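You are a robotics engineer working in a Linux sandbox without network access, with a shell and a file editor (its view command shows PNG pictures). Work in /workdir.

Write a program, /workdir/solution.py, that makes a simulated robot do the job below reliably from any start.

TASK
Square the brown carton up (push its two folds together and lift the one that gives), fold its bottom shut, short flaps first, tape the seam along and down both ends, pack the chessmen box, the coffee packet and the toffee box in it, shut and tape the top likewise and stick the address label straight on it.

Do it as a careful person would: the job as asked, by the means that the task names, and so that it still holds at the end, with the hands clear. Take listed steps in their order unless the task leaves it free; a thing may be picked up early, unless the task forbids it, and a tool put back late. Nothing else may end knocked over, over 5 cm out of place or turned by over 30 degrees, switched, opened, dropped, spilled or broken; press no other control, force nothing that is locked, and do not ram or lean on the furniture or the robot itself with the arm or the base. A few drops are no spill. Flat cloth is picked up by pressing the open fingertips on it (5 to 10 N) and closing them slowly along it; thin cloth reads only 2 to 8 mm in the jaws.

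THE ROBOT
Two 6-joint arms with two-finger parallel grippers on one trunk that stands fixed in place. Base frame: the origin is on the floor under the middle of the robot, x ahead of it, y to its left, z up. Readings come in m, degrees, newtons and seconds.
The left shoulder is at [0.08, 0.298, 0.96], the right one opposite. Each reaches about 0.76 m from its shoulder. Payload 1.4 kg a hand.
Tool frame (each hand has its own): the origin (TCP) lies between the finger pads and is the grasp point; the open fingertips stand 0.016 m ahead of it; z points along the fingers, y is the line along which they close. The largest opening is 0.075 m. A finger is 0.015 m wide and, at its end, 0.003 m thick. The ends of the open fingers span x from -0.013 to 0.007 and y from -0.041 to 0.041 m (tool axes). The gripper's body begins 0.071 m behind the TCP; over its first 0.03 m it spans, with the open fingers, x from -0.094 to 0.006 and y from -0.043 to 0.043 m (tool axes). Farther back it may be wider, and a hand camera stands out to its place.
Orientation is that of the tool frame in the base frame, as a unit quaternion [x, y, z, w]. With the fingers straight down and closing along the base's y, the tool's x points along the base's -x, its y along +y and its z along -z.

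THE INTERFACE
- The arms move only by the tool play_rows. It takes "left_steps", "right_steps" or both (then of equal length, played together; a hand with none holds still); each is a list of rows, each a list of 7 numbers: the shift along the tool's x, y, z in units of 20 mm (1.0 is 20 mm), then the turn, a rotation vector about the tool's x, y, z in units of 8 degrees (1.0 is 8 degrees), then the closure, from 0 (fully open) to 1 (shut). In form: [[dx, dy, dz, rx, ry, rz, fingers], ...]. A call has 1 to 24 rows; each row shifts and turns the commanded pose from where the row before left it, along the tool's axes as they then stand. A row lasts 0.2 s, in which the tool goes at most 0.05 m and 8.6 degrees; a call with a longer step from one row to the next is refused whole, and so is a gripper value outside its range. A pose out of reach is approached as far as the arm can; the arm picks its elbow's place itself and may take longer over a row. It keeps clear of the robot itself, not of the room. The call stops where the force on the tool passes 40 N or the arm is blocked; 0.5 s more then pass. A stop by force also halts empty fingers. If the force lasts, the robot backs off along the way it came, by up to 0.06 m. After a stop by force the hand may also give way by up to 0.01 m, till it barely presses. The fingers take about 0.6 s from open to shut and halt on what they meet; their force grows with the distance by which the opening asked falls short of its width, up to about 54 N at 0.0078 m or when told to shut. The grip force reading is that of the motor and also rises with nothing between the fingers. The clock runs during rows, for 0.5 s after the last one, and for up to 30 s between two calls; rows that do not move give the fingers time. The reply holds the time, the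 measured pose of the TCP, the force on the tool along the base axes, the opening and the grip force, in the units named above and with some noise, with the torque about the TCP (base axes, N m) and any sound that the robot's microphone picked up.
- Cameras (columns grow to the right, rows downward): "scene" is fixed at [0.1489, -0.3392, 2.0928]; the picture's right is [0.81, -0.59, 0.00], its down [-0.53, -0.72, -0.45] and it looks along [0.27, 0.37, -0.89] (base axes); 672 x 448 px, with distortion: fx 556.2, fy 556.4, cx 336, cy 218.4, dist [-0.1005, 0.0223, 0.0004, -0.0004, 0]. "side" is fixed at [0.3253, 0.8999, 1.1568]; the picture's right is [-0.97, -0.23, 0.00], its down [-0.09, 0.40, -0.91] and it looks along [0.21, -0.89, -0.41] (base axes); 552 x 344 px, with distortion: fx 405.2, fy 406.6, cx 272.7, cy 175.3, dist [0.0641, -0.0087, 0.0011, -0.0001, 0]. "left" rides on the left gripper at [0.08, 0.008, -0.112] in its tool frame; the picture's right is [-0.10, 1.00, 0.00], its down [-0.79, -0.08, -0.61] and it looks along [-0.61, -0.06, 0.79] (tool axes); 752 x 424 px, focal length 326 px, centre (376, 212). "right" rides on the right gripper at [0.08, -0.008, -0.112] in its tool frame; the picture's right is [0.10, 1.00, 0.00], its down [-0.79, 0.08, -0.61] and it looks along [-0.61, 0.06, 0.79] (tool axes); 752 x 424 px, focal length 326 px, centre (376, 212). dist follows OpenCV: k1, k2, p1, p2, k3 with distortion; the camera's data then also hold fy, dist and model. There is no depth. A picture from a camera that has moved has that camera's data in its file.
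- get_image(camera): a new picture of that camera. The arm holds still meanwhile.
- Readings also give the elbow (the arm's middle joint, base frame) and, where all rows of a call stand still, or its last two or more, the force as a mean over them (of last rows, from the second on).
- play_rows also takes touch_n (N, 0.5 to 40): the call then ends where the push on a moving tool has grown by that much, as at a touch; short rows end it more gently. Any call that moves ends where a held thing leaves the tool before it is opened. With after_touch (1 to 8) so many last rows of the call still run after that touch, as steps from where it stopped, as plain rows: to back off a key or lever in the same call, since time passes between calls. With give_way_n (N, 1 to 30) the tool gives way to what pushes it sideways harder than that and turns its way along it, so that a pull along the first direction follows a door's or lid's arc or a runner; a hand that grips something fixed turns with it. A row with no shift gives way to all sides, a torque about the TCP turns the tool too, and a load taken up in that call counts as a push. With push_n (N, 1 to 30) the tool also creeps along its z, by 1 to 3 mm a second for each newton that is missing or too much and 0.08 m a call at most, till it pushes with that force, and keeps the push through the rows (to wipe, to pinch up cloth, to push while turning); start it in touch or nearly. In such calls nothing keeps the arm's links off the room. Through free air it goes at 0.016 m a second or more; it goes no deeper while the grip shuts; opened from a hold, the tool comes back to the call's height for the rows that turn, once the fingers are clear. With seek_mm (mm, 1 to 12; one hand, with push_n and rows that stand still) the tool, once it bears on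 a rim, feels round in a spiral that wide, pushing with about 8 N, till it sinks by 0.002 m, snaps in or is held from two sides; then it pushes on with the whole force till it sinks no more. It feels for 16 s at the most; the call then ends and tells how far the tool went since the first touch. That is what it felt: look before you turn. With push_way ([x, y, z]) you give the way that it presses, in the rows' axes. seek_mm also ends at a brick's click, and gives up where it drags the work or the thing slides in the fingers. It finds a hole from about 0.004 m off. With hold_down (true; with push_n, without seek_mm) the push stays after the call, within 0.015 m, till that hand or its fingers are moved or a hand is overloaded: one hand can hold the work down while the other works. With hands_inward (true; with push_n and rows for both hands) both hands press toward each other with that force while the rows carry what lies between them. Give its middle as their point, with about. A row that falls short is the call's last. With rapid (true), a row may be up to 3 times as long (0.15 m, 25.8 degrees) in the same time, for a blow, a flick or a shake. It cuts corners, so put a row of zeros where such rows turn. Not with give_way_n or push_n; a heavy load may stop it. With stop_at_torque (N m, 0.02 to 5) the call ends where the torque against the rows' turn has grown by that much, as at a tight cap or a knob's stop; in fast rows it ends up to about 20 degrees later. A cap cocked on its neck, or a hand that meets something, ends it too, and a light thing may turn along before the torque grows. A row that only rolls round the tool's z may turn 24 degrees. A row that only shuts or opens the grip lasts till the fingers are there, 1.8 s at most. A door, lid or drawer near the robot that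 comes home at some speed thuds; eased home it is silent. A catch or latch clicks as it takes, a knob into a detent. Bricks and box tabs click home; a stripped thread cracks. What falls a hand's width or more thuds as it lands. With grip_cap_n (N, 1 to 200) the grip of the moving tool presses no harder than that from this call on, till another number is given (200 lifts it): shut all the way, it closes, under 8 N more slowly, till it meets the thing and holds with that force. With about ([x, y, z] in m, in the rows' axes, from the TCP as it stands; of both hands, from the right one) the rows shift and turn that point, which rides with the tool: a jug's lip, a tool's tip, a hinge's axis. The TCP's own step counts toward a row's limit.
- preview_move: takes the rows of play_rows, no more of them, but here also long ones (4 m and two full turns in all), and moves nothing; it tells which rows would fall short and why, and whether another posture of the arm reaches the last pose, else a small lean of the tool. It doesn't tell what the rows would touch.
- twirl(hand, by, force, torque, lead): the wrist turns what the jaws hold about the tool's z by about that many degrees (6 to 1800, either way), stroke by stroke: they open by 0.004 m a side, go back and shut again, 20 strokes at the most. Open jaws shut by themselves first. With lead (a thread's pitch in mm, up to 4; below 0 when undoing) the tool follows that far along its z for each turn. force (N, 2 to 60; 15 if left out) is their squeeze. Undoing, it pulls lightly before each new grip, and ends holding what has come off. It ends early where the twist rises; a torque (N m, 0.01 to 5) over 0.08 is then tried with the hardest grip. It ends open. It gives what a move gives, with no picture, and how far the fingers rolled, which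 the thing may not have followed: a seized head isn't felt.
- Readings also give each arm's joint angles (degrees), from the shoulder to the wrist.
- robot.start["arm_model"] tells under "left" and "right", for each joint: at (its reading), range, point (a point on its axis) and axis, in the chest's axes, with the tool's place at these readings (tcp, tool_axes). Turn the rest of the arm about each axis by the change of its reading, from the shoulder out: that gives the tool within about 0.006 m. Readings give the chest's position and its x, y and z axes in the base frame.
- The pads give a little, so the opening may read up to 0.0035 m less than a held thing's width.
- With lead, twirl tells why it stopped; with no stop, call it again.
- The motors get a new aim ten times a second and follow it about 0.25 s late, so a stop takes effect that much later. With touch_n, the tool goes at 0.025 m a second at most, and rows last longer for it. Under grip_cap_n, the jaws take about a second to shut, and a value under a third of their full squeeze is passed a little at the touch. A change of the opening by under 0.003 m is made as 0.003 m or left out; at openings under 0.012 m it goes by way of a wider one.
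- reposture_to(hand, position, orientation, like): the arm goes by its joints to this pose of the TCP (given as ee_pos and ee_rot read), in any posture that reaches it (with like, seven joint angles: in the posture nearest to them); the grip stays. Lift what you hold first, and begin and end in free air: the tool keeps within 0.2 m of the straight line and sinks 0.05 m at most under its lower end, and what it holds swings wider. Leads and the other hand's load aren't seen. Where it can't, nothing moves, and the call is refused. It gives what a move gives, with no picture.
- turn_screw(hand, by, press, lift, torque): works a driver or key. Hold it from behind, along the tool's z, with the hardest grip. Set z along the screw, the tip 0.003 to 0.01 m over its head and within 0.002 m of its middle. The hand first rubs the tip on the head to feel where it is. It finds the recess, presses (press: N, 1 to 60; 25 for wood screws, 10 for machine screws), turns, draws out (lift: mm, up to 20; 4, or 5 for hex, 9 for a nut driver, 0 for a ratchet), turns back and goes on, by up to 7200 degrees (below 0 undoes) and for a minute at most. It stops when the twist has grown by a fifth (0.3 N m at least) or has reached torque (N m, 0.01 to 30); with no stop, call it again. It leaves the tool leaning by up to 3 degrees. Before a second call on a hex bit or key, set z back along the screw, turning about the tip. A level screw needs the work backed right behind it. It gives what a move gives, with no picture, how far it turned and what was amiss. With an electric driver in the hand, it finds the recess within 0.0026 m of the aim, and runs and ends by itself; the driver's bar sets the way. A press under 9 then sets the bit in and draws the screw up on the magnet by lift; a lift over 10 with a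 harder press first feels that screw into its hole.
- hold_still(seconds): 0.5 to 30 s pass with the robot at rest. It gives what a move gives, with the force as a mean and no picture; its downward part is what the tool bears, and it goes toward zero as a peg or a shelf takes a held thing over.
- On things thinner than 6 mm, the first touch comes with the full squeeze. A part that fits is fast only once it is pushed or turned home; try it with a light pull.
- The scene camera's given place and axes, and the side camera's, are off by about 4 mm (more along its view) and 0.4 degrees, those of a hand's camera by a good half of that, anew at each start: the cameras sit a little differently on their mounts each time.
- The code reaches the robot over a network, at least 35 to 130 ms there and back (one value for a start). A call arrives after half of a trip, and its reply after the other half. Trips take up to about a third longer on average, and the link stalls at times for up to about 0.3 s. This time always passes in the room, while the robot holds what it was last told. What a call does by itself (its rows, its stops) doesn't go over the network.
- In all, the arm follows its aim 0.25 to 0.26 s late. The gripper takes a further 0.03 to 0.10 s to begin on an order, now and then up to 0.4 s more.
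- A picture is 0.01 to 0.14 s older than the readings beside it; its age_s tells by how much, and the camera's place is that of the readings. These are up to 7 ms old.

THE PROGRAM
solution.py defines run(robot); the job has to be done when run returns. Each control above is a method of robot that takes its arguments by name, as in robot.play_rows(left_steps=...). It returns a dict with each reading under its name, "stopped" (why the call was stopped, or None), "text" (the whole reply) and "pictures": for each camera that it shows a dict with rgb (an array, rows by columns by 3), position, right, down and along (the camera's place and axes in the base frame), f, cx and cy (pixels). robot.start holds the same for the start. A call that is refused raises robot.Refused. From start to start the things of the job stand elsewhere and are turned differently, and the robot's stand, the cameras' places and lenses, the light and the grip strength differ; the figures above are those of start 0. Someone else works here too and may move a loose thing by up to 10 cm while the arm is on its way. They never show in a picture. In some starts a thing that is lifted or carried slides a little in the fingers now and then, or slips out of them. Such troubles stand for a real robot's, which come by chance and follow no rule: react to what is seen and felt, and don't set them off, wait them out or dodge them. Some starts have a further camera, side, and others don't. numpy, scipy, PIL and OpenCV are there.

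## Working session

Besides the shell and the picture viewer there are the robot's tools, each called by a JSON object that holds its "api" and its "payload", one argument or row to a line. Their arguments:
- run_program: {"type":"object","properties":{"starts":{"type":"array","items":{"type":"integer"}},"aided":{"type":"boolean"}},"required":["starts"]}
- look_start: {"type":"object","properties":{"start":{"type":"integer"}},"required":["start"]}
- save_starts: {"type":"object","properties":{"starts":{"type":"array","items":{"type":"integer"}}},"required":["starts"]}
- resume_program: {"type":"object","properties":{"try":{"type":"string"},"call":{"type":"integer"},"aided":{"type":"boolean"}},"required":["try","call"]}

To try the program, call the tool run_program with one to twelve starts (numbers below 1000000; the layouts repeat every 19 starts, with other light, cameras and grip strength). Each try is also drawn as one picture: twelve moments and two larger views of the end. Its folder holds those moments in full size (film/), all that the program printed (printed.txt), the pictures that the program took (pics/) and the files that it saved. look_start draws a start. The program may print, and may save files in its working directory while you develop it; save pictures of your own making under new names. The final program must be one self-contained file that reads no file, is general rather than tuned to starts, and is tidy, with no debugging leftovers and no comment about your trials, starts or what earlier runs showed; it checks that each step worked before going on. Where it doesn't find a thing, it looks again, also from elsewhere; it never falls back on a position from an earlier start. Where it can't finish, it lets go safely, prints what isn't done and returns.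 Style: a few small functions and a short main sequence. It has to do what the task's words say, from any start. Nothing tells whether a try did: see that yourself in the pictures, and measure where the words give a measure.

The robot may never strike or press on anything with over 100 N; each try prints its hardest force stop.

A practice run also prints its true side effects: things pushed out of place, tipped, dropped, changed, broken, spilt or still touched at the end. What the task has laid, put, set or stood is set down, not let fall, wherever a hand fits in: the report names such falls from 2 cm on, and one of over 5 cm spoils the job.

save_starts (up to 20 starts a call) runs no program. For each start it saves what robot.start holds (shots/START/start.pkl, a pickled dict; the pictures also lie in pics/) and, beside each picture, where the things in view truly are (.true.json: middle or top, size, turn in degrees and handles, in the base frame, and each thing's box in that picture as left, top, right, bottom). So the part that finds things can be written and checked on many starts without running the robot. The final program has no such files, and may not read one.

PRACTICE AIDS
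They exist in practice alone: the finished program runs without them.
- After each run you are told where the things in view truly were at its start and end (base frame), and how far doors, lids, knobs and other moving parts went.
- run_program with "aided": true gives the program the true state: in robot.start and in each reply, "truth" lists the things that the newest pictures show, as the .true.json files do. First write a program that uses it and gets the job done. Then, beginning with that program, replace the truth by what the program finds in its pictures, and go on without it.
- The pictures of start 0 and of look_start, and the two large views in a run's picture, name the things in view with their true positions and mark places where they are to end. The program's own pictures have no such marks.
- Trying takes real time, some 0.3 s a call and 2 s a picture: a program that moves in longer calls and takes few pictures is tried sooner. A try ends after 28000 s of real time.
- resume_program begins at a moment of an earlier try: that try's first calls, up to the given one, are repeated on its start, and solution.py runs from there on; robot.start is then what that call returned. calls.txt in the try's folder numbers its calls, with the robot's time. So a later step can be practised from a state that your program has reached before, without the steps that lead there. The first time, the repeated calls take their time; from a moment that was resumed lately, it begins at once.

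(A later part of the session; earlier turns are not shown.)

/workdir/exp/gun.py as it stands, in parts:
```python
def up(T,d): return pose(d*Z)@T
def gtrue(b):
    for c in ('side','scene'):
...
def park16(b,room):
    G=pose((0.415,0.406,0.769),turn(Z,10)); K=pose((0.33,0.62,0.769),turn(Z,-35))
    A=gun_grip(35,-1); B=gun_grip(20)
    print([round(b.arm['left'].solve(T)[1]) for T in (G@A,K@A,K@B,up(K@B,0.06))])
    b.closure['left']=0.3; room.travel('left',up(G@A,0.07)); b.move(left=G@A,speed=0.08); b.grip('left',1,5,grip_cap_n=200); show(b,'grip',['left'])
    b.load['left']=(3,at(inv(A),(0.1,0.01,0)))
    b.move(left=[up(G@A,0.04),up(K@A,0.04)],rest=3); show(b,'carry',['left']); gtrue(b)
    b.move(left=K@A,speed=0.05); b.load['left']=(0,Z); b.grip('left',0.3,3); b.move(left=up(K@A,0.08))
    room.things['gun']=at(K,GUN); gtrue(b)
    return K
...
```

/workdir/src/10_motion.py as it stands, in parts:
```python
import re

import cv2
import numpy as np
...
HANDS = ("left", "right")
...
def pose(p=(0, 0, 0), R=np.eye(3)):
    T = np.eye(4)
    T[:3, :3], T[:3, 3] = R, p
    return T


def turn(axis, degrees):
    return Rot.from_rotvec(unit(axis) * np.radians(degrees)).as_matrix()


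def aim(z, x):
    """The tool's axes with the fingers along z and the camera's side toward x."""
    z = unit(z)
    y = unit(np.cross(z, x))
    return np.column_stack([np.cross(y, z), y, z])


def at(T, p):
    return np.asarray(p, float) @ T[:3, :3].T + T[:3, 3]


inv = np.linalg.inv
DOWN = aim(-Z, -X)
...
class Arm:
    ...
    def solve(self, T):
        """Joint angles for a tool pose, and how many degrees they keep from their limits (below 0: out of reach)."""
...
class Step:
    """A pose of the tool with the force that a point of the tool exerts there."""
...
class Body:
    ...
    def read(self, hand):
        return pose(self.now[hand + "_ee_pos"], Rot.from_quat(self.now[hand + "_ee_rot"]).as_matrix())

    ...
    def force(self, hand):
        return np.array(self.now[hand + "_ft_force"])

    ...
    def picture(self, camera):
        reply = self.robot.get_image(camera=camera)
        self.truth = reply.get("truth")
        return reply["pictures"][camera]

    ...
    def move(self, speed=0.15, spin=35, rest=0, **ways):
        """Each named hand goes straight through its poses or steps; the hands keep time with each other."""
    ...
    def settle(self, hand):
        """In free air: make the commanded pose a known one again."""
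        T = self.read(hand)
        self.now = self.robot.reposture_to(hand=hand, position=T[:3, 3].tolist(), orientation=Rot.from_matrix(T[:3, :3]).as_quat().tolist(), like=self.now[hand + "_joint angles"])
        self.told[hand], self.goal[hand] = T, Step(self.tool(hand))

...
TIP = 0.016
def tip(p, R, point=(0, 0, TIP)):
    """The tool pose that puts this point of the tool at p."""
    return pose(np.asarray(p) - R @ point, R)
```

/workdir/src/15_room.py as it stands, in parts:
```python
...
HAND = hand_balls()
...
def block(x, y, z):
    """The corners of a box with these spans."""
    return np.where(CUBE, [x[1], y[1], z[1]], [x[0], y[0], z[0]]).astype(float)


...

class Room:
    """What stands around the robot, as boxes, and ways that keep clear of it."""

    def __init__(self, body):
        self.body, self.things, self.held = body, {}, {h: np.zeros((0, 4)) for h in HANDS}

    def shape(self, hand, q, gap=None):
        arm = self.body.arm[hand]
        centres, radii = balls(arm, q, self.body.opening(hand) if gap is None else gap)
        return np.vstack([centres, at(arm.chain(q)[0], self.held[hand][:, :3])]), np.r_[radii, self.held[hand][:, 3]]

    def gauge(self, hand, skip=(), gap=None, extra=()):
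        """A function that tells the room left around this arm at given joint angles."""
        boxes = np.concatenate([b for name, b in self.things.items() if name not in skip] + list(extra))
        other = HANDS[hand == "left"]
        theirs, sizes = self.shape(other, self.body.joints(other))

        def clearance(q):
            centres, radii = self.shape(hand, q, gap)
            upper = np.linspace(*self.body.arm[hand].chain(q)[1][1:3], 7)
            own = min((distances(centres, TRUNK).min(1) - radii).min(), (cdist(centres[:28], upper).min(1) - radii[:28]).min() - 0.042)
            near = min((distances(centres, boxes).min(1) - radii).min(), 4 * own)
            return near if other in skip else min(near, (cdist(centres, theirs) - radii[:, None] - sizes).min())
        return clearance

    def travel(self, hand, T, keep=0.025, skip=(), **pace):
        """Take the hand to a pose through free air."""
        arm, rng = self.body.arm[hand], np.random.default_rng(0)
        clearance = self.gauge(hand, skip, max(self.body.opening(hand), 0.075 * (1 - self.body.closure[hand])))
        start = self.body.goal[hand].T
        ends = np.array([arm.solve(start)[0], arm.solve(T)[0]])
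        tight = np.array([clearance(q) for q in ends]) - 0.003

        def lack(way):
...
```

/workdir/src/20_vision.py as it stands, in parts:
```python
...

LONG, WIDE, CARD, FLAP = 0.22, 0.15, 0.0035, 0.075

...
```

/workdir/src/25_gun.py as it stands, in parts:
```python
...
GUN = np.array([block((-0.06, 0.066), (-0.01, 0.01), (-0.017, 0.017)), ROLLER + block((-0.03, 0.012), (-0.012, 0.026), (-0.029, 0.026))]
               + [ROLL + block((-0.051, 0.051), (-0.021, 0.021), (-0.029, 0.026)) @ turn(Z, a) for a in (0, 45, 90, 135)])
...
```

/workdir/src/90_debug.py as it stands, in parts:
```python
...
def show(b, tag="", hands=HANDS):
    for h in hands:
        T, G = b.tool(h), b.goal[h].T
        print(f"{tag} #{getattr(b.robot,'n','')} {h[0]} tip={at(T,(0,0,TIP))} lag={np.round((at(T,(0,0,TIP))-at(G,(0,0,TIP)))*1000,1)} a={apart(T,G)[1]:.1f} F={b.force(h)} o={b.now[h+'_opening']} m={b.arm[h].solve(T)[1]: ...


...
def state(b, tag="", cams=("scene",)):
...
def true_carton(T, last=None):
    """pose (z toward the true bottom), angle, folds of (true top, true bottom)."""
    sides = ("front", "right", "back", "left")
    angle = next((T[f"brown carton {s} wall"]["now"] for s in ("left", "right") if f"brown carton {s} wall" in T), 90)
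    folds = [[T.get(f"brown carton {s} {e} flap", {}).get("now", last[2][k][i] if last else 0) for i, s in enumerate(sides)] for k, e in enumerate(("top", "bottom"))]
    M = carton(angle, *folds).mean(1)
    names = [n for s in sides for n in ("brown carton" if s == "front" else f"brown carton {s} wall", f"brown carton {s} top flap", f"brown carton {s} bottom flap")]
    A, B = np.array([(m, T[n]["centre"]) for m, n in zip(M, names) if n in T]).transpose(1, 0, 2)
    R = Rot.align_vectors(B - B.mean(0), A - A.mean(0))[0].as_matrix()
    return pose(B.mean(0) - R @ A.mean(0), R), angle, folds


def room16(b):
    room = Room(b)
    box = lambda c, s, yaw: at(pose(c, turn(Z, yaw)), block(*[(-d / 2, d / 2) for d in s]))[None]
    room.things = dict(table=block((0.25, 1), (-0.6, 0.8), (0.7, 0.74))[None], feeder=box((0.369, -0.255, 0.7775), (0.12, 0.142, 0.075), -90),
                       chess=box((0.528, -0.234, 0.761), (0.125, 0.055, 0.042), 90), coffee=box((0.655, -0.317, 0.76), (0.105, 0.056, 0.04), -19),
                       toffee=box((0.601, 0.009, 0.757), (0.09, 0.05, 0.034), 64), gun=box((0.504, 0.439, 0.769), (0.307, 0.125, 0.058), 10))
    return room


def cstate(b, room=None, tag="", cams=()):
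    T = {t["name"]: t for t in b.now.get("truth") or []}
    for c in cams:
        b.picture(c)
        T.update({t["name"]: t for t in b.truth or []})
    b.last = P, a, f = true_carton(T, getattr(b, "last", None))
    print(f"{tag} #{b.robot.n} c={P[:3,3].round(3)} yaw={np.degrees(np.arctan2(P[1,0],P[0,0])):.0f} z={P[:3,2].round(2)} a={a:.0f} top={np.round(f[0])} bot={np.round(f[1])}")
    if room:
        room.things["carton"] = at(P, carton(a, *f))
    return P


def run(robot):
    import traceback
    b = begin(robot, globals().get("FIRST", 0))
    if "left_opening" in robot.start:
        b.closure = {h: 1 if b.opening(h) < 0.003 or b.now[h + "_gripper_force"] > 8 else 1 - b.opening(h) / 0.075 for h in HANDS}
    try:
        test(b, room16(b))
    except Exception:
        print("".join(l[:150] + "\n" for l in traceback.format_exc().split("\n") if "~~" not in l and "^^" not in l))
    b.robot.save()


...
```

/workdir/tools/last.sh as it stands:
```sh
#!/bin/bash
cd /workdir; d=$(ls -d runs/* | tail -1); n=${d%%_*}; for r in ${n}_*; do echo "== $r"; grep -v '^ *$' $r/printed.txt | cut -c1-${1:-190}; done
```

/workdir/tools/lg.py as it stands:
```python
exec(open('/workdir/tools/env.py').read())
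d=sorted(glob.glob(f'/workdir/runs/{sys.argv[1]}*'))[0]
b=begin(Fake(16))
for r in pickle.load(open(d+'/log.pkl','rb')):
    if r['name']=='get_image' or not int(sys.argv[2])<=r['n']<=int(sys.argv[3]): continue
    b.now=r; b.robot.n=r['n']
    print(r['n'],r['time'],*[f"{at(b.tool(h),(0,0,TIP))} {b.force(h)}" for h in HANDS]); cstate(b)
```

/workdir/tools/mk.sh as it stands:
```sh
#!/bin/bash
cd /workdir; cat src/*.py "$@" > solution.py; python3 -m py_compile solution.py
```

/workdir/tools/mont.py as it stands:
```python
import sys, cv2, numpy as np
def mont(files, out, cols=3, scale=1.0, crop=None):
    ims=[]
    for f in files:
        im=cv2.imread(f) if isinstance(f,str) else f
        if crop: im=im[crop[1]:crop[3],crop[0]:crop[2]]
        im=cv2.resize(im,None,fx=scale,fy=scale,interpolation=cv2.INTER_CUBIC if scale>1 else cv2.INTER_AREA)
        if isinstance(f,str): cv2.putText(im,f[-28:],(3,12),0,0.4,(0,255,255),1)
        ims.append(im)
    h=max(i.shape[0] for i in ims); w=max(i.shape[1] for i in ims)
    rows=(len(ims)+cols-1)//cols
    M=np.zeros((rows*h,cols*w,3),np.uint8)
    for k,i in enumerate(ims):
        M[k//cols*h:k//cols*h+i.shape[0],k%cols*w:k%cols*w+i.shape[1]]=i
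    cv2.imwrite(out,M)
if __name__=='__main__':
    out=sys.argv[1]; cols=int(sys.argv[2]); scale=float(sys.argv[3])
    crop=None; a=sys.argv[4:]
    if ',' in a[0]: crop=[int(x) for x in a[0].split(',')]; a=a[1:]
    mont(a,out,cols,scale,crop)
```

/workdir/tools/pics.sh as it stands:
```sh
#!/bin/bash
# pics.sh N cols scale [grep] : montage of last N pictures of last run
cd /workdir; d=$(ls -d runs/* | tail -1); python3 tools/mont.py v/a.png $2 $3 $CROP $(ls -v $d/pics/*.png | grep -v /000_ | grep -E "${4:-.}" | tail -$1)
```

View /workdir/v/a.png

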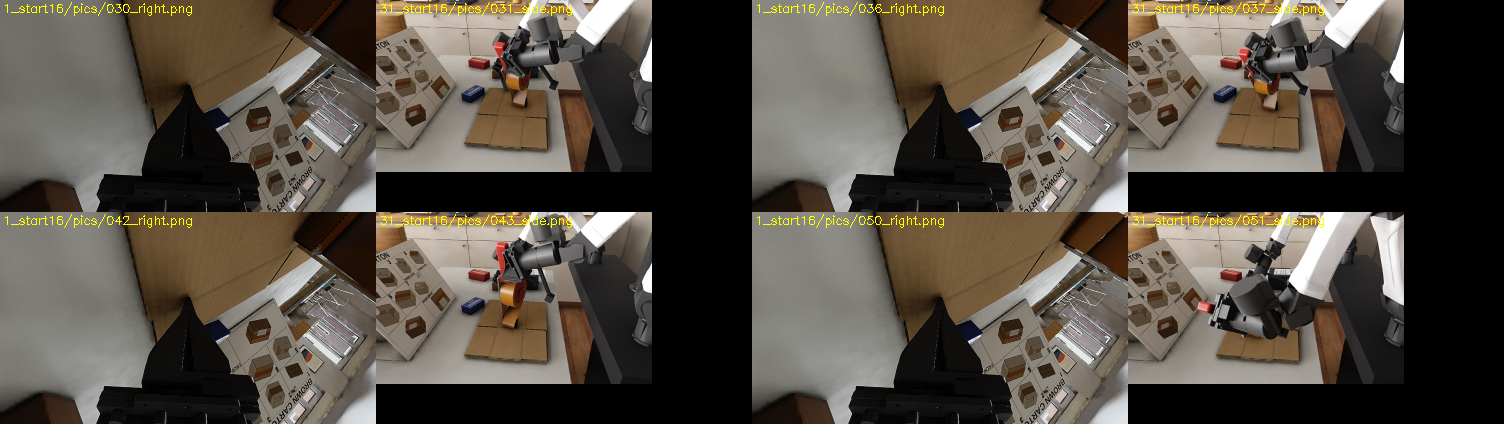

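```bash
cd /workdir
python3 - <<'EOF'
p='/workdir/src/20_vision.py'; s=open(p).read()
s=s[:s.index('LONG, WIDE, CARD')].rstrip()+'\n'
open(p,'w').write(s)
p='/workdir/src/15_room.py'; s=open(p).read()
s=s.replace('''    def gauge(self, hand, skip=(), gap=None, extra=()):
        """A function that tells the room left around this arm at given joint angles."""
        boxes = np.concatenate([b for name, b in self.things.items() if name not in skip] + list(extra))
''','''    def gauge(self, hand, skip=(), gap=None):
        """A function that tells the room left around this arm at given joint angles."""
        boxes = np.concatenate([thing.boxes() for name, thing in self.things.items() if name not in skip])
''')
s=s.replace('''        def clearance(q):
            centres, radii = self.shape(hand, q, gap)
''','''        def clearance(q):
            centres, radii = self.shape(hand, q, gap)
            if "fingers" in skip:
                radii[:len(HAND)][HAND[:, 2] > -0.04] = -1
''')
s=s.replace('''    def travel(self''','''    def choose(self, options, skip=(), gap=None):
        """Of options (hand, poses, handicap, anything), the one that the arm takes most easily."""
        gauges = {h: self.gauge(h, skip, gap) for h in HANDS}
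        rated = []
        for option in options:
            solved = [self.body.arm[option[0]].solve(T) for T in option[1]]
            rated.append((min(1, min(margin for _, margin in solved) / 15), option[2], [q for q, _ in solved], option))
        best = (-np.inf, None, None)
        for ease, handicap, qs, option in sorted(rated, key=lambda r: r[1] - r[0]):
            for q in qs:
                if ease - handicap > best[0]:
                    ease = min(ease, gauges[option[0]](q) / 0.015)
            best = max(best, (ease - handicap, ease, option), key=lambda b: b[0])
        print("   chose", np.round(best[:2], 2), best[2][0], best[2][3:])
        return best[2]

    def travel(self''')
s=s.replace('''class Room:''','''class Thing:
    def __init__(self, T, parts):
        self.pose, self.parts = T, np.reshape(parts, (-1, 8, 3))

    def boxes(self):
        return at(self.pose, self.parts)


class Room:''')
open(p,'w').write(s)
p='/workdir/src/10_motion.py'; s=open(p).read()
s+='''

def up(T, height):
    return pose(height * Z) @ T


def back(T, distance):
    return T @ pose(-distance * Z)


def spun(axis, degrees):
    return pose(R=turn(axis, degrees))
'''
s=s.replace('import re\n','import re\nfrom itertools import product\n')
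open(p,'w').write(s)
p='/workdir/src/90_debug.py'; s=open(p).read()
s=s.replace("box = lambda c, s, yaw: at(pose(c, turn(Z, yaw)), block(*[(-d / 2, d / 2) for d in s]))[None]","box = lambda c, s, yaw: Thing(pose(c, turn(Z, yaw)), block(*[(-d / 2, d / 2) for d in s]))")
s=s.replace("table=block((0.25, 1), (-0.6, 0.8), (0.7, 0.74))[None]","table=Thing(np.eye(4), block((0.25, 1), (-0.6, 0.8), (0.5, 0.74))), leaflet=Thing(pose((0.7, 0.13, 0.74), turn(Y, 28)), block((0, 0.1), (-0.21, 0.21), (0, 0.3)))")
s=s.replace("M = carton(angle, *folds).mean(1)","M = Carton(np.eye(4), angle, *folds).boxes().mean(1)")
s=s[:s.index('def cstate')]+'''def cstate(b, room=None, tag="", cams=()):
    T = {t["name"]: t for t in b.now.get("truth") or []}
    for c in cams:
        b.picture(c)
        T.update({t["name"]: t for t in b.truth or []})
    b.last = P, a, f = true_carton(T, getattr(b, "last", None))
    c = Carton(P, a, *f)
    if abs(P[2, 2]) > 0.7:
        c = c.renamed(turn(Z, 50))
    P = c.pose
    print(f"{tag} #{b.robot.n} c={P[:3,3].round(3)} yaw={np.degrees(np.arctan2(P[1,0],P[0,0])):.0f} z={P[:3,2].round(2)} a={c.angle:.0f} un={np.round(c.under)} ov={np.round(c.over)}")
    if room:
        room.things["carton"] = c
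    return c


'''+s[s.index('def run(robot)'):]
open(p,'w').write(s)
p='/workdir/exp/gun.py'; s=open(p).read()
s=s.replace("def up(T,d): return pose(d*Z)@T\n","").replace("room.things['gun']=at(K,GUN)","room.things['gun']=Thing(K,GUN)")
open(p,'w').write(s)
EOF
cat > src/22_carton.py <<'EOF'


LONG, WIDE, CARD, FLAP = 0.22, 0.15, 0.0035, 0.075
RIM = (0.0507, 0.047)


class Carton:
    """x runs along the seam and z along the tube. Sides 0 to 3 face -y, +x, +y and -x; folds are in degrees, inward."""

    def __init__(self, T, angle=90, under=(0, 0, 0, 0), over=(0, 0, 0, 0)):
        self.pose, self.angle, self.under, self.over = T, angle, np.array(under, float), np.array(over, float)

    def wall(self, side):
        """The frame at the middle of a wall's inner face, with y inward."""
        middle = (-WIDE / 2 * turn(Z, self.angle) @ X, LONG / 2 * X)[side % 2]
        return self.pose @ spun(Z, side // 2 * 180) @ pose(middle, turn(Z, side % 2 * self.angle))

    def flap(self, side, fold=None, under=False):
        """The frame at the middle of a flap's crease, with y inward and z along the flap."""
        fold = (self.under if under else self.over)[side] if fold is None else fold
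        return self.wall(side) @ spun(Y, 180 * under) @ pose(RIM[side % 2] * Z, turn(X, -fold))

    def boxes(self):
        boxes = []
        for side in range(4):
            half, rim = (LONG, WIDE)[side % 2] / 2, RIM[side % 2]
            boxes.append(at(self.wall(side), block((-half, half), (-CARD, 0), (-rim, rim))))
            boxes += [at(self.flap(side, under=under), block((0.003 - half, half - 0.003), (-CARD, 0), (0, FLAP))) for under in (True, False)]
        return np.array(boxes)

    def moved(self, T):
        return Carton(T, self.angle, self.under, self.over)

    def renamed(self, R):
        """The same carton, described in that one of its frames which is nearest to these axes."""
        order = [2, 1, 0, 3]
        flipped = Carton(self.pose @ spun(X, 180), 180 - self.angle, self.over[order], self.under[order])
        turned = [Carton(c.pose @ spun(Z, 180), c.angle, np.roll(c.under, 2), np.roll(c.over, 2)) for c in (self, flipped)]
        return max([self, flipped] + turned, key=lambda c: np.sum(c.pose[:3, :3] * R))


def on_flap(along, out, skew, facing):
    """The tool's pose in a flap's frame, with the jaws on its two faces."""
    return tip((along, -CARD / 2, out), turn(Y, skew) @ aim(-Z, facing * X))
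EOF
cat > src/40_handle.py <<'EOF'


HULL = np.array([p for p in product((-0.1, 0, 0.1), (-0.065, 0, 0.065), (-0.112, -0.04, 0.04, 0.112))])


def carry_carton(b, room, hand, start, end, goal):
    """Grip a flap, lift the carton and set it down at the goal."""
    carton = room.things.pop("carton")
    b.grip(hand, 1, 4, grip_cap_n=40)
    room.held[hand] = np.c_[at(inv(start) @ carton.pose, HULL), [0.014] * len(HULL)]
    b.move(**{hand: up(start, 0.03)}, speed=0.08)
    room.travel(hand, up(end, 0.03), keep=0.02, speed=0.12, spin=25)
    b.move(**{hand: end}, speed=0.04)
    b.grip(hand, 0.7, 2)
    room.held[hand], room.things["carton"] = np.zeros((0, 4)), carton.moved(goal)


def stand(b, room, goal):
    """Take the lying tube by a flap at its +z end and stand it with that end up."""
    carton, options = room.things["carton"], []
    for hand, half, along, skew, facing in product(HANDS, (0, 180), (-0.04, 0, 0.04), range(-45, 46, 15), (1, -1)):
        T, grip = goal @ spun(Z, half), on_flap(along, 0.04, skew, facing)
        start, end = carton.flap(2, -6) @ grip, carton.moved(T).flap(2, 0) @ grip
        options.append((hand, [back(start, 0.06), start, up(start, 0.03), up(end, 0.03), end, back(end, 0.07)], abs(skew) / 200 + 3 * abs(along), half, along, skew, facing))
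    hand, poses, _, half, *_ = room.choose(options, ("fingers",) + HANDS, 0.02)
    b.closure[hand] = 0.5
    room.travel(hand, poses[0])
    b.move(**{hand: poses[1]}, speed=0.06)
    carry_carton(b, room, hand, poses[1], poses[4], goal @ spun(Z, half))
    b.move(**{hand: poses[5]}, speed=0.08)
    room.things["carton"] = room.things["carton"].renamed(goal[:3, :3])
EOF
cat > exp/close.py <<'EOF'
def close16(b,room):
    c=cstate(b,room); W=c.pose; R=W[:3,:3]
    RL=R@aim(turn(X,-30)@-Z,Y); RR=R@aim(turn(Y,-55)@-Z,-X)
    print(RL[:,1],R[:,0])
    fl=np.array([0,0.0375*np.sign(RL[:,1]@R[:,0]),TIP])
    L=lambda a: tip(at(c.flap(1,a),(0,-CARD-0.001,0.06)),RL,fl); Rt=lambda a: tip(at(c.flap(3,a),(0,-CARD-0.003,np.interp(a,(30,90),(0.055,0.04)))),RR)
    b.closure.update(left=0,right=1)
    room.travel('left',up(L(-12),0.04)); room.travel('right',Rt(-20))
    A=(-12,0,15,30,45,60,75,90)
    hold=tip(at(W,(0,0,0.047-0.01)),RL)
    b.move(left=[L(a) for a in A]+[up(hold,0.01),hold],right=[Rt(a) for a in A]+[Rt(98),Rt(98)],speed=0.06); cstate(b,room,'short',('side',)); show(b)
    g=on_flap(-0.082,0.048,-62,-1)
    b.closure['right']=0.55; b.move(right=back(Rt(98),0.05))
    room.travel('right',back(c.flap(0,0)@g,0.05),keep=0.015); b.move(right=c.flap(0,0)@g,speed=0.05); b.grip('right',1,4,grip_cap_n=200); cstate(b,room,'gripped')
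    for A in ((10,20),(30,42)): b.move(right=[c.flap(0,a)@g for a in A],spin=20); cstate(b,room,A); show(b,'',['right'])
    state(b,'',('side','scene'))
    b.grip('left',0.5); b.move(left=back(hold,0.11),speed=0.08); cstate(b,room,'left out')
    RL=R@aim(turn(X,-52)@-Z,Y); L=lambda a,F=0: Step(tip(at(c.flap(2,a),(0.0,-CARD-0.003,0.055)),RL),-F*Z)
    b.closure['left']=0.3; room.travel('left',L(-20).T,keep=0.015)
    for A in ((0,15,30),(45,60,75,90)): b.move(left=[L(a) for a in A],speed=0.06); cstate(b,room,A)
    b.move(left=L(90,10)); cstate(b,room,'press',('side','scene')); show(b)
EOF
cat > exp/e6.py <<'EOF'
FIRST=28
def test(b,room):
    for h in HANDS: b.settle(h)
    cstate(b,room); room.travel('right',tip((0.3,-0.3,0.95),DOWN))
    K=park16(b,room)
    stand(b,room,pose((0.43,0.13,0.8657),turn(Z,50)))
    close16(b,room)
EOF
tools/mk.sh exp/gun.py exp/close.py exp/e6.py
```

```text
(no output)
```

{"api": "resume_program", "payload": {
  "try": "012_start16",
  "call": 28,
  "aided": true
}}

```text
start 16: the program ran to its end; ended at 133 s after 42 calls; force stops 1, the hardest at 51 N; side effects: parcel right is still touched; parcel back bottom is still touched; parcel right bottom is still touched; picture: runs/032_start16/film.png
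truly, at the start (base frame, m): brown carton middle [0.425, 0.19, 0.742], turned -90.0 degrees; chessmen box middle [0.528, -0.234, 0.761], turned 90.0 degrees; brown carton inside top [0.38, 0.19, 0.818], turned -90.0 degrees; coffee packet middle [0.655, -0.317, 0.76], turned -19.0 degrees; toffee box middle [0.601, 0.009, 0.757], turned 64.0 degrees; address label middle [0.355, -0.255, 0.815], turned -90.0 degrees; brown carton front bottom flap middle [0.336, 0.19, 0.742], turned to 0.0 degrees (shut 90.0, open 0.0); brown carton back bottom flap middle [0.336, 0.04, 0.751], turned to 0.0 degrees (shut 90.0, open 0.0); brown carton left bottom flap middle [0.34, 0.225, 0.748], turned to 0.0 degrees (shut 90.0, open 0.0); brown carton right bottom flap middle [0.34, 0.005, 0.744], turned to -0.0 degrees (shut 90.0, open 0.0); brown carton back wall middle [0.425, 0.04, 0.751], turned to 178.0 degrees (shut 90.0, open 0.0); brown carton left wall middle [0.425, 0.225, 0.748], turned to 2.0 degrees (shut 90.0, open 0.0); brown carton right wall middle [0.425, 0.005, 0.744], turned to 2.0 degrees (shut 90.0, open 0.0); brown carton front top flap middle [0.514, 0.19, 0.742], turned to 0.0 degrees (shut 90.0, open 0.0); brown carton back top flap middle [0.514, 0.04, 0.751], turned to 0.0 degrees (shut 90.0, open 0.0); brown carton left top flap middle [0.51, 0.225, 0.748], turned to 0.0 degrees (shut 90.0, open 0.0)
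truly, at the end (base frame, m): brown carton middle [0.488, -0.01, 0.911], turned 90.0 degrees; chessmen box middle [0.528, -0.234, 0.761], turned 90.0 degrees; brown carton inside top [0.4, -0.01, 0.921], turned 90.0 degrees; coffee packet middle [0.655, -0.317, 0.76], turned -19.0 degrees; toffee box middle [0.601, 0.009, 0.757], turned 64.0 degrees; address label middle [0.355, -0.255, 0.815], turned -90.0 degrees; brown carton right bottom flap middle [0.395, 0.14, 0.962], turned to 7.4 degrees (shut 90.0, open 0.0); brown carton right wall middle [0.432, 0.144, 0.885], turned to 55.6 degrees (shut 90.0, open 0.0); brown carton back bottom flap middle [0.324, 0.075, 0.932], turned to -23.1 degrees (shut 90.0, open 0.0); brown carton left bottom flap middle [0.394, -0.079, 0.962], turned to -0.9 degrees (shut 90.0, open 0.0); brown carton back wall middle [0.372, 0.075, 0.859], turned to 124.4 degrees (shut 90.0, open 0.0); brown carton front bottom flap middle [0.454, -0.01, 0.992], turned to -1.3 degrees (shut 90.0, open 0.0); brown carton left wall middle [0.429, -0.079, 0.885], turned to 55.6 degrees (shut 90.0, open 0.0); brown carton right top flap middle [0.466, 0.144, 0.808], turned to -0.4 degrees (shut 90.0, open 0.0); brown carton back top flap middle [0.403, 0.075, 0.776], turned to -6.6 degrees (shut 90.0, open 0.0); brown carton left top flap middle [0.463, -0.079, 0.807], turned to 0.8 degrees (shut 90.0, open 0.0)
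truly, parts that move: brown carton front bottom flap turns from 90 (shut) to 0 (open) degrees: 0 at the start, -2.6 to 0 on the way, -1.3 at the end; brown carton back bottom flap turns from 90 (shut) to 0 (open) degrees: 0 at the start, -49 to 1.1 on the way, -23.1 at the end; brown carton left bottom flap turns from 90 (shut) to 0 (open) degrees: 0 at the start, -0.9 to 7.5 on the way, -0.9 at the end; brown carton right bottom flap turns from 90 (shut) to 0 (open) degrees: -0 at the start, -0 to 12 on the way, 7.4 at the end; brown carton back wall turns from 90 (shut) to 0 (open) degrees: 178 at the start, 89.6 to 178 on the way, 124.4 at the end; brown carton left wall turns from 90 (shut) to 0 (open) degrees: 2 at the start, 2 to 90.4 on the way, 55.6 at the end; brown carton right wall turns from 90 (shut) to 0 (open) degrees: 2 at the start, 2 to 90.4 on the way, 55.6 at the end; brown carton front top flap turns from 90 (shut) to 0 (open) degrees: 0 at the start, 0 to 1.5 on the way, 0.9 at the end
```

```bash
cd /workdir; tools/last.sh 200; tools/pics.sh 5 3 0.8
```

```text
== runs/032_start16
 #30 c=[0.428 0.032 0.819] yaw=-90 z=[-1.  0.  0.] a=90 un=[0. 0. 0. 1.] ov=[ 0. -0.  0. -0.]
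[48, 31, 28, 28]
grip #34 l tip=[0.4528 0.4131 0.7498] lag=[-1.6  0.2 -0.2] a=0.1 F=[ 0.  -0.7  3.2] o=0.022 m=47
carry #35 l tip=[0.3596 0.5984 0.7894] lag=[-3.2  1.4 -0.6] a=1.2 F=[-2.6 -2.7 -2.9] o=0.022 m=32
   gun {'centre': [0.416, 0.582, 0.806], 'yaw': -34.0, 'tilt': 1, 'foot_top_z': [0.775, 0.837], 'handles': [[0.329, 0.621, 0.807]]}
   gun {'centre': [0.418, 0.582, 0.769], 'yaw': -34.0, 'tilt': 0, 'foot_top_z': [0.74, 0.798], 'handles': [[0.331, 0.621, 0.769]]}
   chose [-0.4 -0.4] left (0, 0, 0, 1)
   travel left lacks 0.011
 #50 c=[0.414 0.119 0.866] yaw=50 z=[0. 0. 1.] a=78 un=[0. 0. 0. 1.] ov=[ 0. -0.  1. -0.]
[ 0.6491  0.7607 -0.0006] [ 0.6491  0.7607 -0.0006]
   STOP stopped in row 20 (left hand): the force on the tool passed its limit at 51 N (the readings are from after the stop); the commande
short #54 c=[0.444 0.076 0.865] yaw=77 z=[-0.04  0.01  1.  ] a=34 un=[ 1. -0.  0.  1.] ov=[ -2.   9. -15.   4.]
 #54 l tip=[0.4505 0.1457 0.9573] lag=[0. 0. 0.] a=0.0 F=[-3.2  5.7 15.3] o=0.0749 m=57
 #54 r tip=[0.3981 0.0554 0.9435] lag=[0. 0. 0.] a=0.0 F=[-2.6 -3.5 -1.4] o=0.0 m=55
gripped #58 c=[0.479 0.04  0.87 ] yaw=79 z=[-0.05  0.01  1.  ] a=68 un=[ 1. -0. -9.  1.] ov=[ -1.   2. -31.   2.]
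(10, 20) #59 c=[0.472 0.041 0.871] yaw=77 z=[-0.06  0.01  1.  ] a=69 un=[ 1. -0. -8.  1.] ov=[ -1.   2. -27.   2.]
 #59 r tip=[0.3906 0.0081 0.9607] lag=[-4.5  1.7 -2.1] a=1.5 F=[1.4 0.7 2.2] o=0.0 m=45
(30, 42) #60 c=[0.458 0.042 0.872] yaw=69 z=[-0.08  0.03  1.  ] a=69 un=[ 1. -0. -8.  1.] ov=[ -1.   3. -31.   1.]
 #60 r tip=[0.3794 0.0188 0.9561] lag=[-3.5  2.   2.2] a=0.7 F=[-0.2 -2.2  5.6] o=0.0 m=40
 t=122 C=[0.516, -0.009, 0.878] y=69.0 t=95 bbf=-31 fbf=-1 lbf=1 rbf=3 btf=-8 ltf=1 rtf=-0 bw=111 lw=69 rw=69
left out #64 c=[0.426 0.055 0.889] yaw=90 z=[-0.28 -0.18  0.94] a=49 un=[ 1. -0. -8.  1.] ov=[ -1.   3. -31.   1.]
(0, 15, 30) #66 c=[0.428 0.076 0.893] yaw=95 z=[-0.31 -0.17  0.94] a=61 un=[ 1. -0. -8.  1.] ov=[ -1.   2. -28.  -1.]
(45, 60, 75, 90) #67 c=[0.439 0.042 0.887] yaw=89 z=[-0.37  0.01  0.93] a=64 un=[ 1. -0. -7.  1.] ov=[ -1.   7. -25.  -1.]
press #70 c=[0.43  0.032 0.885] yaw=90 z=[-0.4   0.    0.92] a=56 un=[ 1. -0. -7.  1.] ov=[ -1.   7. -23.  -1.]
 #70 l tip=[0.3906 0.1375 0.9099] lag=[-19.4  -4.8 -13.6] a=5.5 F=[-4.9  0.  20.2] o=0.0526 m=40
 #70 r tip=[0.3779 0.018  0.9512] lag=[-5.   1.2 -2.7] a=1.2 F=[-2.1 -1.2  1.8] o=0.0 m=40
```

View /workdir/v/a.png

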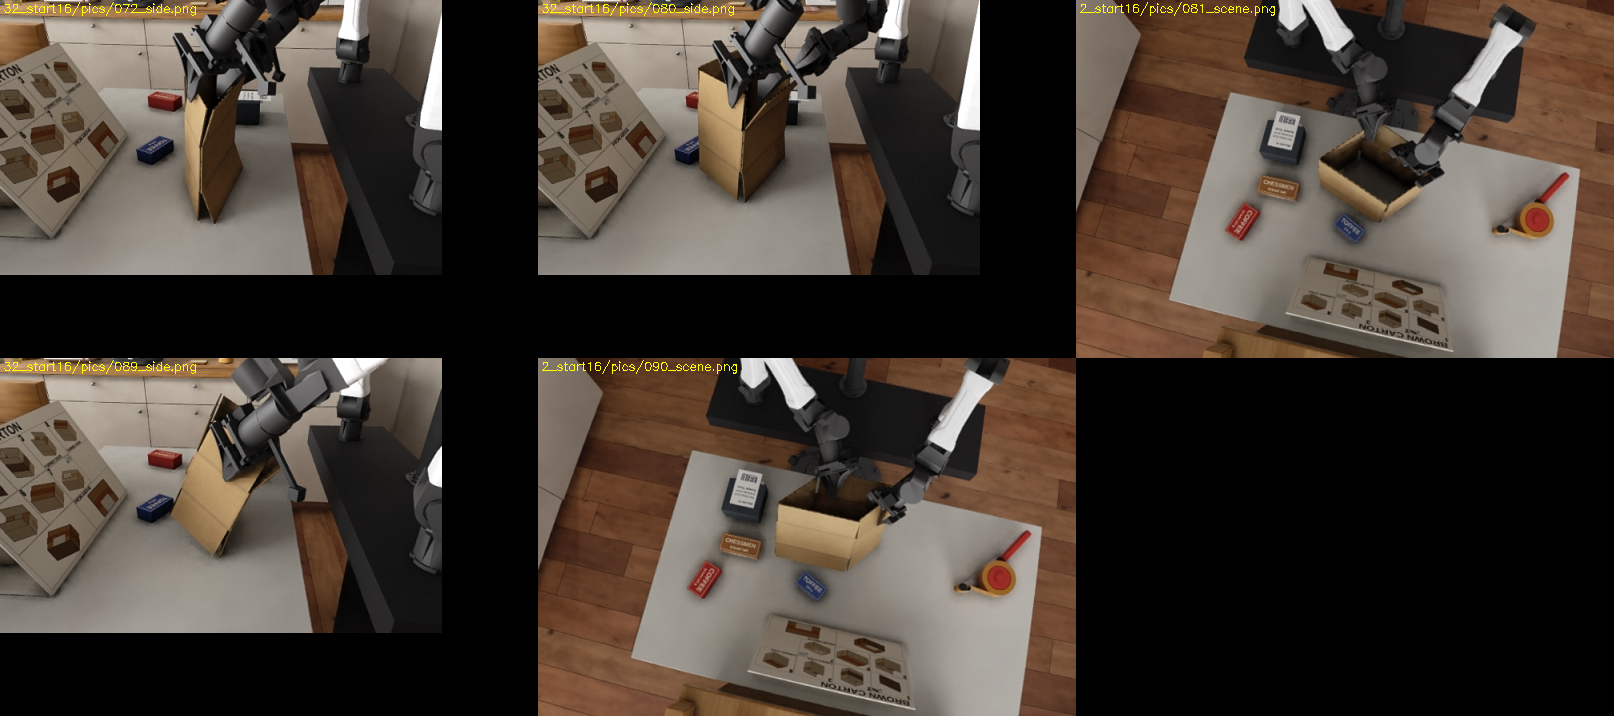

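```bash
cd /workdir; python3 tools/lg.py 032 43 53 | grep -v '^[0-9]'; cat > exp/e6.py <<'EOF'
FIRST=50
def test(b,room):
    for h in HANDS: b.settle(h)
    room.things['gun']=Thing(pose((0.33,0.62,0.769),turn(Z,-35)),GUN)
    c=cstate(b,room); W=c.pose; R=W[:3,:3]
    RL=R@aim(turn(X,-30)@-Z,Y); RR=R@aim(turn(Y,-55)@-Z,-X)
    fl=np.array([0,0.0375*np.sign(RL[:,1]@R[:,0]),TIP])
    L=lambda a: tip(at(c.flap(1,a),(0,-CARD-0.001,0.06)),RL,fl); Rt=lambda a: tip(at(c.flap(3,a),(0,-CARD-0.003,np.interp(a,(30,90),(0.055,0.04)))),RR)
    b.closure.update(left=0,right=1)
    room.travel('left',up(L(-12),0.04)); cstate(b); room.travel('right',Rt(-20)); cstate(b)
    for a in (-12,0,6,12,18,24,30,40):
        b.move(left=L(a),right=Rt(a),speed=0.06); cstate(b,room,f"{a} {(b.force('left')@R).round(1)} {(b.force('right')@R).round(1)}")
        if a in (0,18,40): b.picture('scene'); b.picture('left')
EOF
tools/mk.sh exp/e6.py
```

```text
 #43 c=[0.428 0.032 0.819] yaw=-90 z=[-1.  0.  0.] a=90 un=[0. 0. 0. 1.] ov=[ 0. -0.  0. -0.]
 #44 c=[0.427 0.032 0.82 ] yaw=-90 z=[-1.    0.    0.02] a=90 un=[0. 0. 0. 1.] ov=[ 0. -0. -2. -0.]
 #45 c=[0.42  0.034 0.843] yaw=-90 z=[-0.99  0.    0.1 ] a=90 un=[0. 0. 0. 1.] ov=[ 0. -0.  1. -0.]
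 #46 c=[0.385 0.045 0.92 ] yaw=-40 z=[-0.59  0.23  0.77] a=84 un=[0. 0. 0. 1.] ov=[ 0. -0. -1. -0.]
 #47 c=[0.414 0.12  0.893] yaw=49 z=[ 0.03 -0.03  1.  ] a=78 un=[0. 0. 0. 1.] ov=[ 0. -0. -2. -0.]
 #48 c=[0.413 0.118 0.867] yaw=49 z=[-0.  0.  1.] a=78 un=[0. 0. 0. 1.] ov=[ 0. -0.  1. -0.]
 #49 c=[0.414 0.119 0.866] yaw=50 z=[0. 0. 1.] a=78 un=[0. 0. 0. 1.] ov=[ 0. -0.  1. -0.]
 #50 c=[0.414 0.119 0.866] yaw=50 z=[0. 0. 1.] a=78 un=[0. 0. 0. 1.] ov=[ 0. -0.  1. -0.]
 #51 c=[0.414 0.119 0.866] yaw=50 z=[0. 0. 1.] a=78 un=[0. 0. 0. 1.] ov=[ 0. -0.  1. -0.]
 #52 c=[0.414 0.119 0.866] yaw=49 z=[ 0. -0.  1.] a=78 un=[2. 0. 0. 1.] ov=[ 0. -0.  1. -0.]
 #53 c=[0.444 0.076 0.865] yaw=77 z=[-0.04  0.01  1.  ] a=34 un=[ 1. -0.  0.  1.] ov=[ -2.   9. -15.   4.]
```

{"api": "resume_program", "payload": {
  "try": "032_start16",
  "call": 50,
  "aided": true
}}

```text
start 16: the program ran to its end; ended at 117 s after 18 calls; force stops 0; side effects: parcel right bottom is still touched; parcel left bottom is still touched; parcel back bottom is still touched; picture: runs/033_start16/film.png
truly, at the start (base frame, m): brown carton middle [0.425, 0.19, 0.742], turned -90.0 degrees; chessmen box middle [0.528, -0.234, 0.761], turned 90.0 degrees; brown carton inside top [0.38, 0.19, 0.818], turned -90.0 degrees; coffee packet middle [0.655, -0.317, 0.76], turned -19.0 degrees; toffee box middle [0.601, 0.009, 0.757], turned 64.0 degrees; address label middle [0.355, -0.255, 0.815], turned -90.0 degrees; brown carton front bottom flap middle [0.336, 0.19, 0.742], turned to 0.0 degrees (shut 90.0, open 0.0); brown carton back bottom flap middle [0.336, 0.04, 0.751], turned to 0.0 degrees (shut 90.0, open 0.0); brown carton left bottom flap middle [0.34, 0.225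, 0.748], turned to 0.0 degrees (shut 90.0, open 0.0); brown carton right bottom flap middle [0.34, 0.005, 0.744], turned to -0.0 degrees (shut 90.0, open 0.0); brown carton back wall middle [0.425, 0.04, 0.751], turned to 178.0 degrees (shut 90.0, open 0.0); brown carton left wall middle [0.425, 0.225, 0.748], turned to 2.0 degrees (shut 90.0, open 0.0); brown carton right wall middle [0.425, 0.005, 0.744], turned to 2.0 degrees (shut 90.0, open 0.0); brown carton front top flap middle [0.514, 0.19, 0.742], turned to 0.0 degrees (shut 90.0, open 0.0); brown carton back top flap middle [0.514, 0.04, 0.751], turned to 0.0 degrees (shut 90.0, open 0.0); brown carton left top flap middle [0.51, 0.225, 0.748], turned to 0.0 degrees (shut 90.0, open 0.0)
truly, at the end (base frame, m): brown carton middle [0.471, 0.021, 0.866], turned 74.0 degrees; chessmen box middle [0.528, -0.234, 0.761], turned 90.0 degrees; brown carton inside top [0.397, 0.043, 0.911], turned 74.0 degrees; coffee packet middle [0.655, -0.317, 0.76], turned -19.0 degrees; toffee box middle [0.601, 0.009, 0.757], turned 64.0 degrees; address label middle [0.355, -0.255, 0.815], turned -90.0 degrees; brown carton right bottom flap middle [0.46, 0.191, 0.951], turned to 8.4 degrees (shut 90.0, open 0.0); brown carton back bottom flap middle [0.391, 0.154, 0.955], turned to -4.2 degrees (shut 90.0, open 0.0); brown carton left bottom flap middle [0.401, -0.018, 0.951], turned to 2.4 degrees (shut 90.0, open 0.0); brown carton front bottom flap middle [0.471, 0.021, 0.955], turned to -0.2 degrees (shut 90.0, open 0.0); brown carton back wall middle [0.394, 0.153, 0.866], turned to 134.3 degrees (shut 90.0, open 0.0); brown carton right wall middle [0.465, 0.194, 0.866], turned to 45.7 degrees (shut 90.0, open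 0.0); brown carton left wall middle [0.4, -0.019, 0.866], turned to 45.7 degrees (shut 90.0, open 0.0); brown carton right top flap middle [0.465, 0.194, 0.782], turned to 0.0 degrees (shut 90.0, open 0.0); brown carton left top flap middle [0.4, -0.019, 0.782], turned to 1.0 degrees (shut 90.0, open 0.0); brown carton back top flap middle [0.394, 0.153, 0.778], turned to -0.2 degrees (shut 90.0, open 0.0)
truly, parts that move: brown carton front bottom flap turns from 90 (shut) to 0 (open) degrees: 0 at the start, -0.2 to 0 on the way, -0.2 at the end; brown carton back bottom flap turns from 90 (shut) to 0 (open) degrees: 0 at the start, -4.2 to 1.1 on the way, -4.2 at the end; brown carton left bottom flap turns from 90 (shut) to 0 (open) degrees: 0 at the start, 0 to 5.8 on the way, 2.4 at the end; brown carton right bottom flap turns from 90 (shut) to 0 (open) degrees: -0 at the start, -0 to 8.4 on the way, 8.4 at the end; brown carton back wall turns from 90 (shut) to 0 (open) degrees: 178 at the start, 89.6 to 178 on the way, 134.3 at the end; brown carton left wall turns from 90 (shut) to 0 (open) degrees: 2 at the start, 2 to 90.4 on the way, 45.7 at the end; brown carton right wall turns from 90 (shut) to 0 (open) degrees: 2 at the start, 2 to 90.4 on the way, 45.7 at the end; brown carton front top flap turns from 90 (shut) to 0 (open) degrees: 0 at the start, 0 to 1.5 on the way, 1.5 at the end
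```

```bash
cd /workdir; tools/last.sh 200; tools/pics.sh 6 2 0.7
```

```text
== runs/033_start16
 #52 c=[0.414 0.119 0.866] yaw=50 z=[0. 0. 1.] a=78 un=[0. 0. 0. 0.] ov=[ 0. -0.  1. -0.]
 #53 c=[0.414 0.119 0.866] yaw=50 z=[0. 0. 1.] a=78 un=[0. 0. 0. 0.] ov=[ 0. -0.  1. -0.]
 #54 c=[0.414 0.119 0.866] yaw=49 z=[ 0. -0.  1.] a=78 un=[2. 0. 0. 1.] ov=[ 0. -0.  1. -0.]
-12 [ 1.3 -2.6  2.8] [-2.1  1.2 -1. ] #55 c=[0.414 0.119 0.866] yaw=50 z=[0. 0. 1.] a=78 un=[2. 0. 0. 1.] ov=[ 0. -0.  1. -0.]
0 [ 2.6 -4.5  2.3] [-2.5  0.5 -2.6] #56 c=[0.412 0.117 0.866] yaw=50 z=[ 0. -0.  1.] a=78 un=[2. 0. 0. 1.] ov=[0. 1. 1. 0.]
6 [ 2.3 -3.   1.3] [-4.1  0.2 -0.9] #59 c=[0.42  0.111 0.866] yaw=56 z=[-0.  0.  1.] a=78 un=[2. 0. 0. 1.] ov=[0. 3. 1. 3.]
12 [ 3.6 -2.4  0.5] [-4.7  0.4 -1.8] #60 c=[0.426 0.106 0.866] yaw=61 z=[0. 0. 1.] a=75 un=[2. 0. 0. 1.] ov=[0. 5. 1. 6.]
18 [ 3.9 -3.5  0.5] [-4.1  0.  -1. ] #61 c=[0.433 0.099 0.866] yaw=66 z=[ 0. -0.  1.] a=69 un=[ 2.  0. -0.  1.] ov=[0. 6. 0. 6.]
24 [ 3.6 -2.7  2. ] [-7.  -0.7 -0.3] #64 c=[0.437 0.092 0.866] yaw=71 z=[-0. -0.  1.] a=63 un=[ 2.  0. -0.  1.] ov=[-0.  6. -1.  4.]
30 [ 4.6 -2.3  2.6] [-2.6 -0.6  3. ] #65 c=[0.435 0.088 0.866] yaw=72 z=[ 0. -0.  1.] a=56 un=[ 2.  0. -0.  1.] ov=[-0.  6. -2.  3.]
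40 [ 5.7 -4.4  2.6] [-7.8 -0.4  1.8] #66 c=[0.432 0.087 0.866] yaw=74 z=[-0.  0.  1.] a=46 un=[ 2.  0. -0.  1.] ov=[-0.  8. -4.  2.]
```

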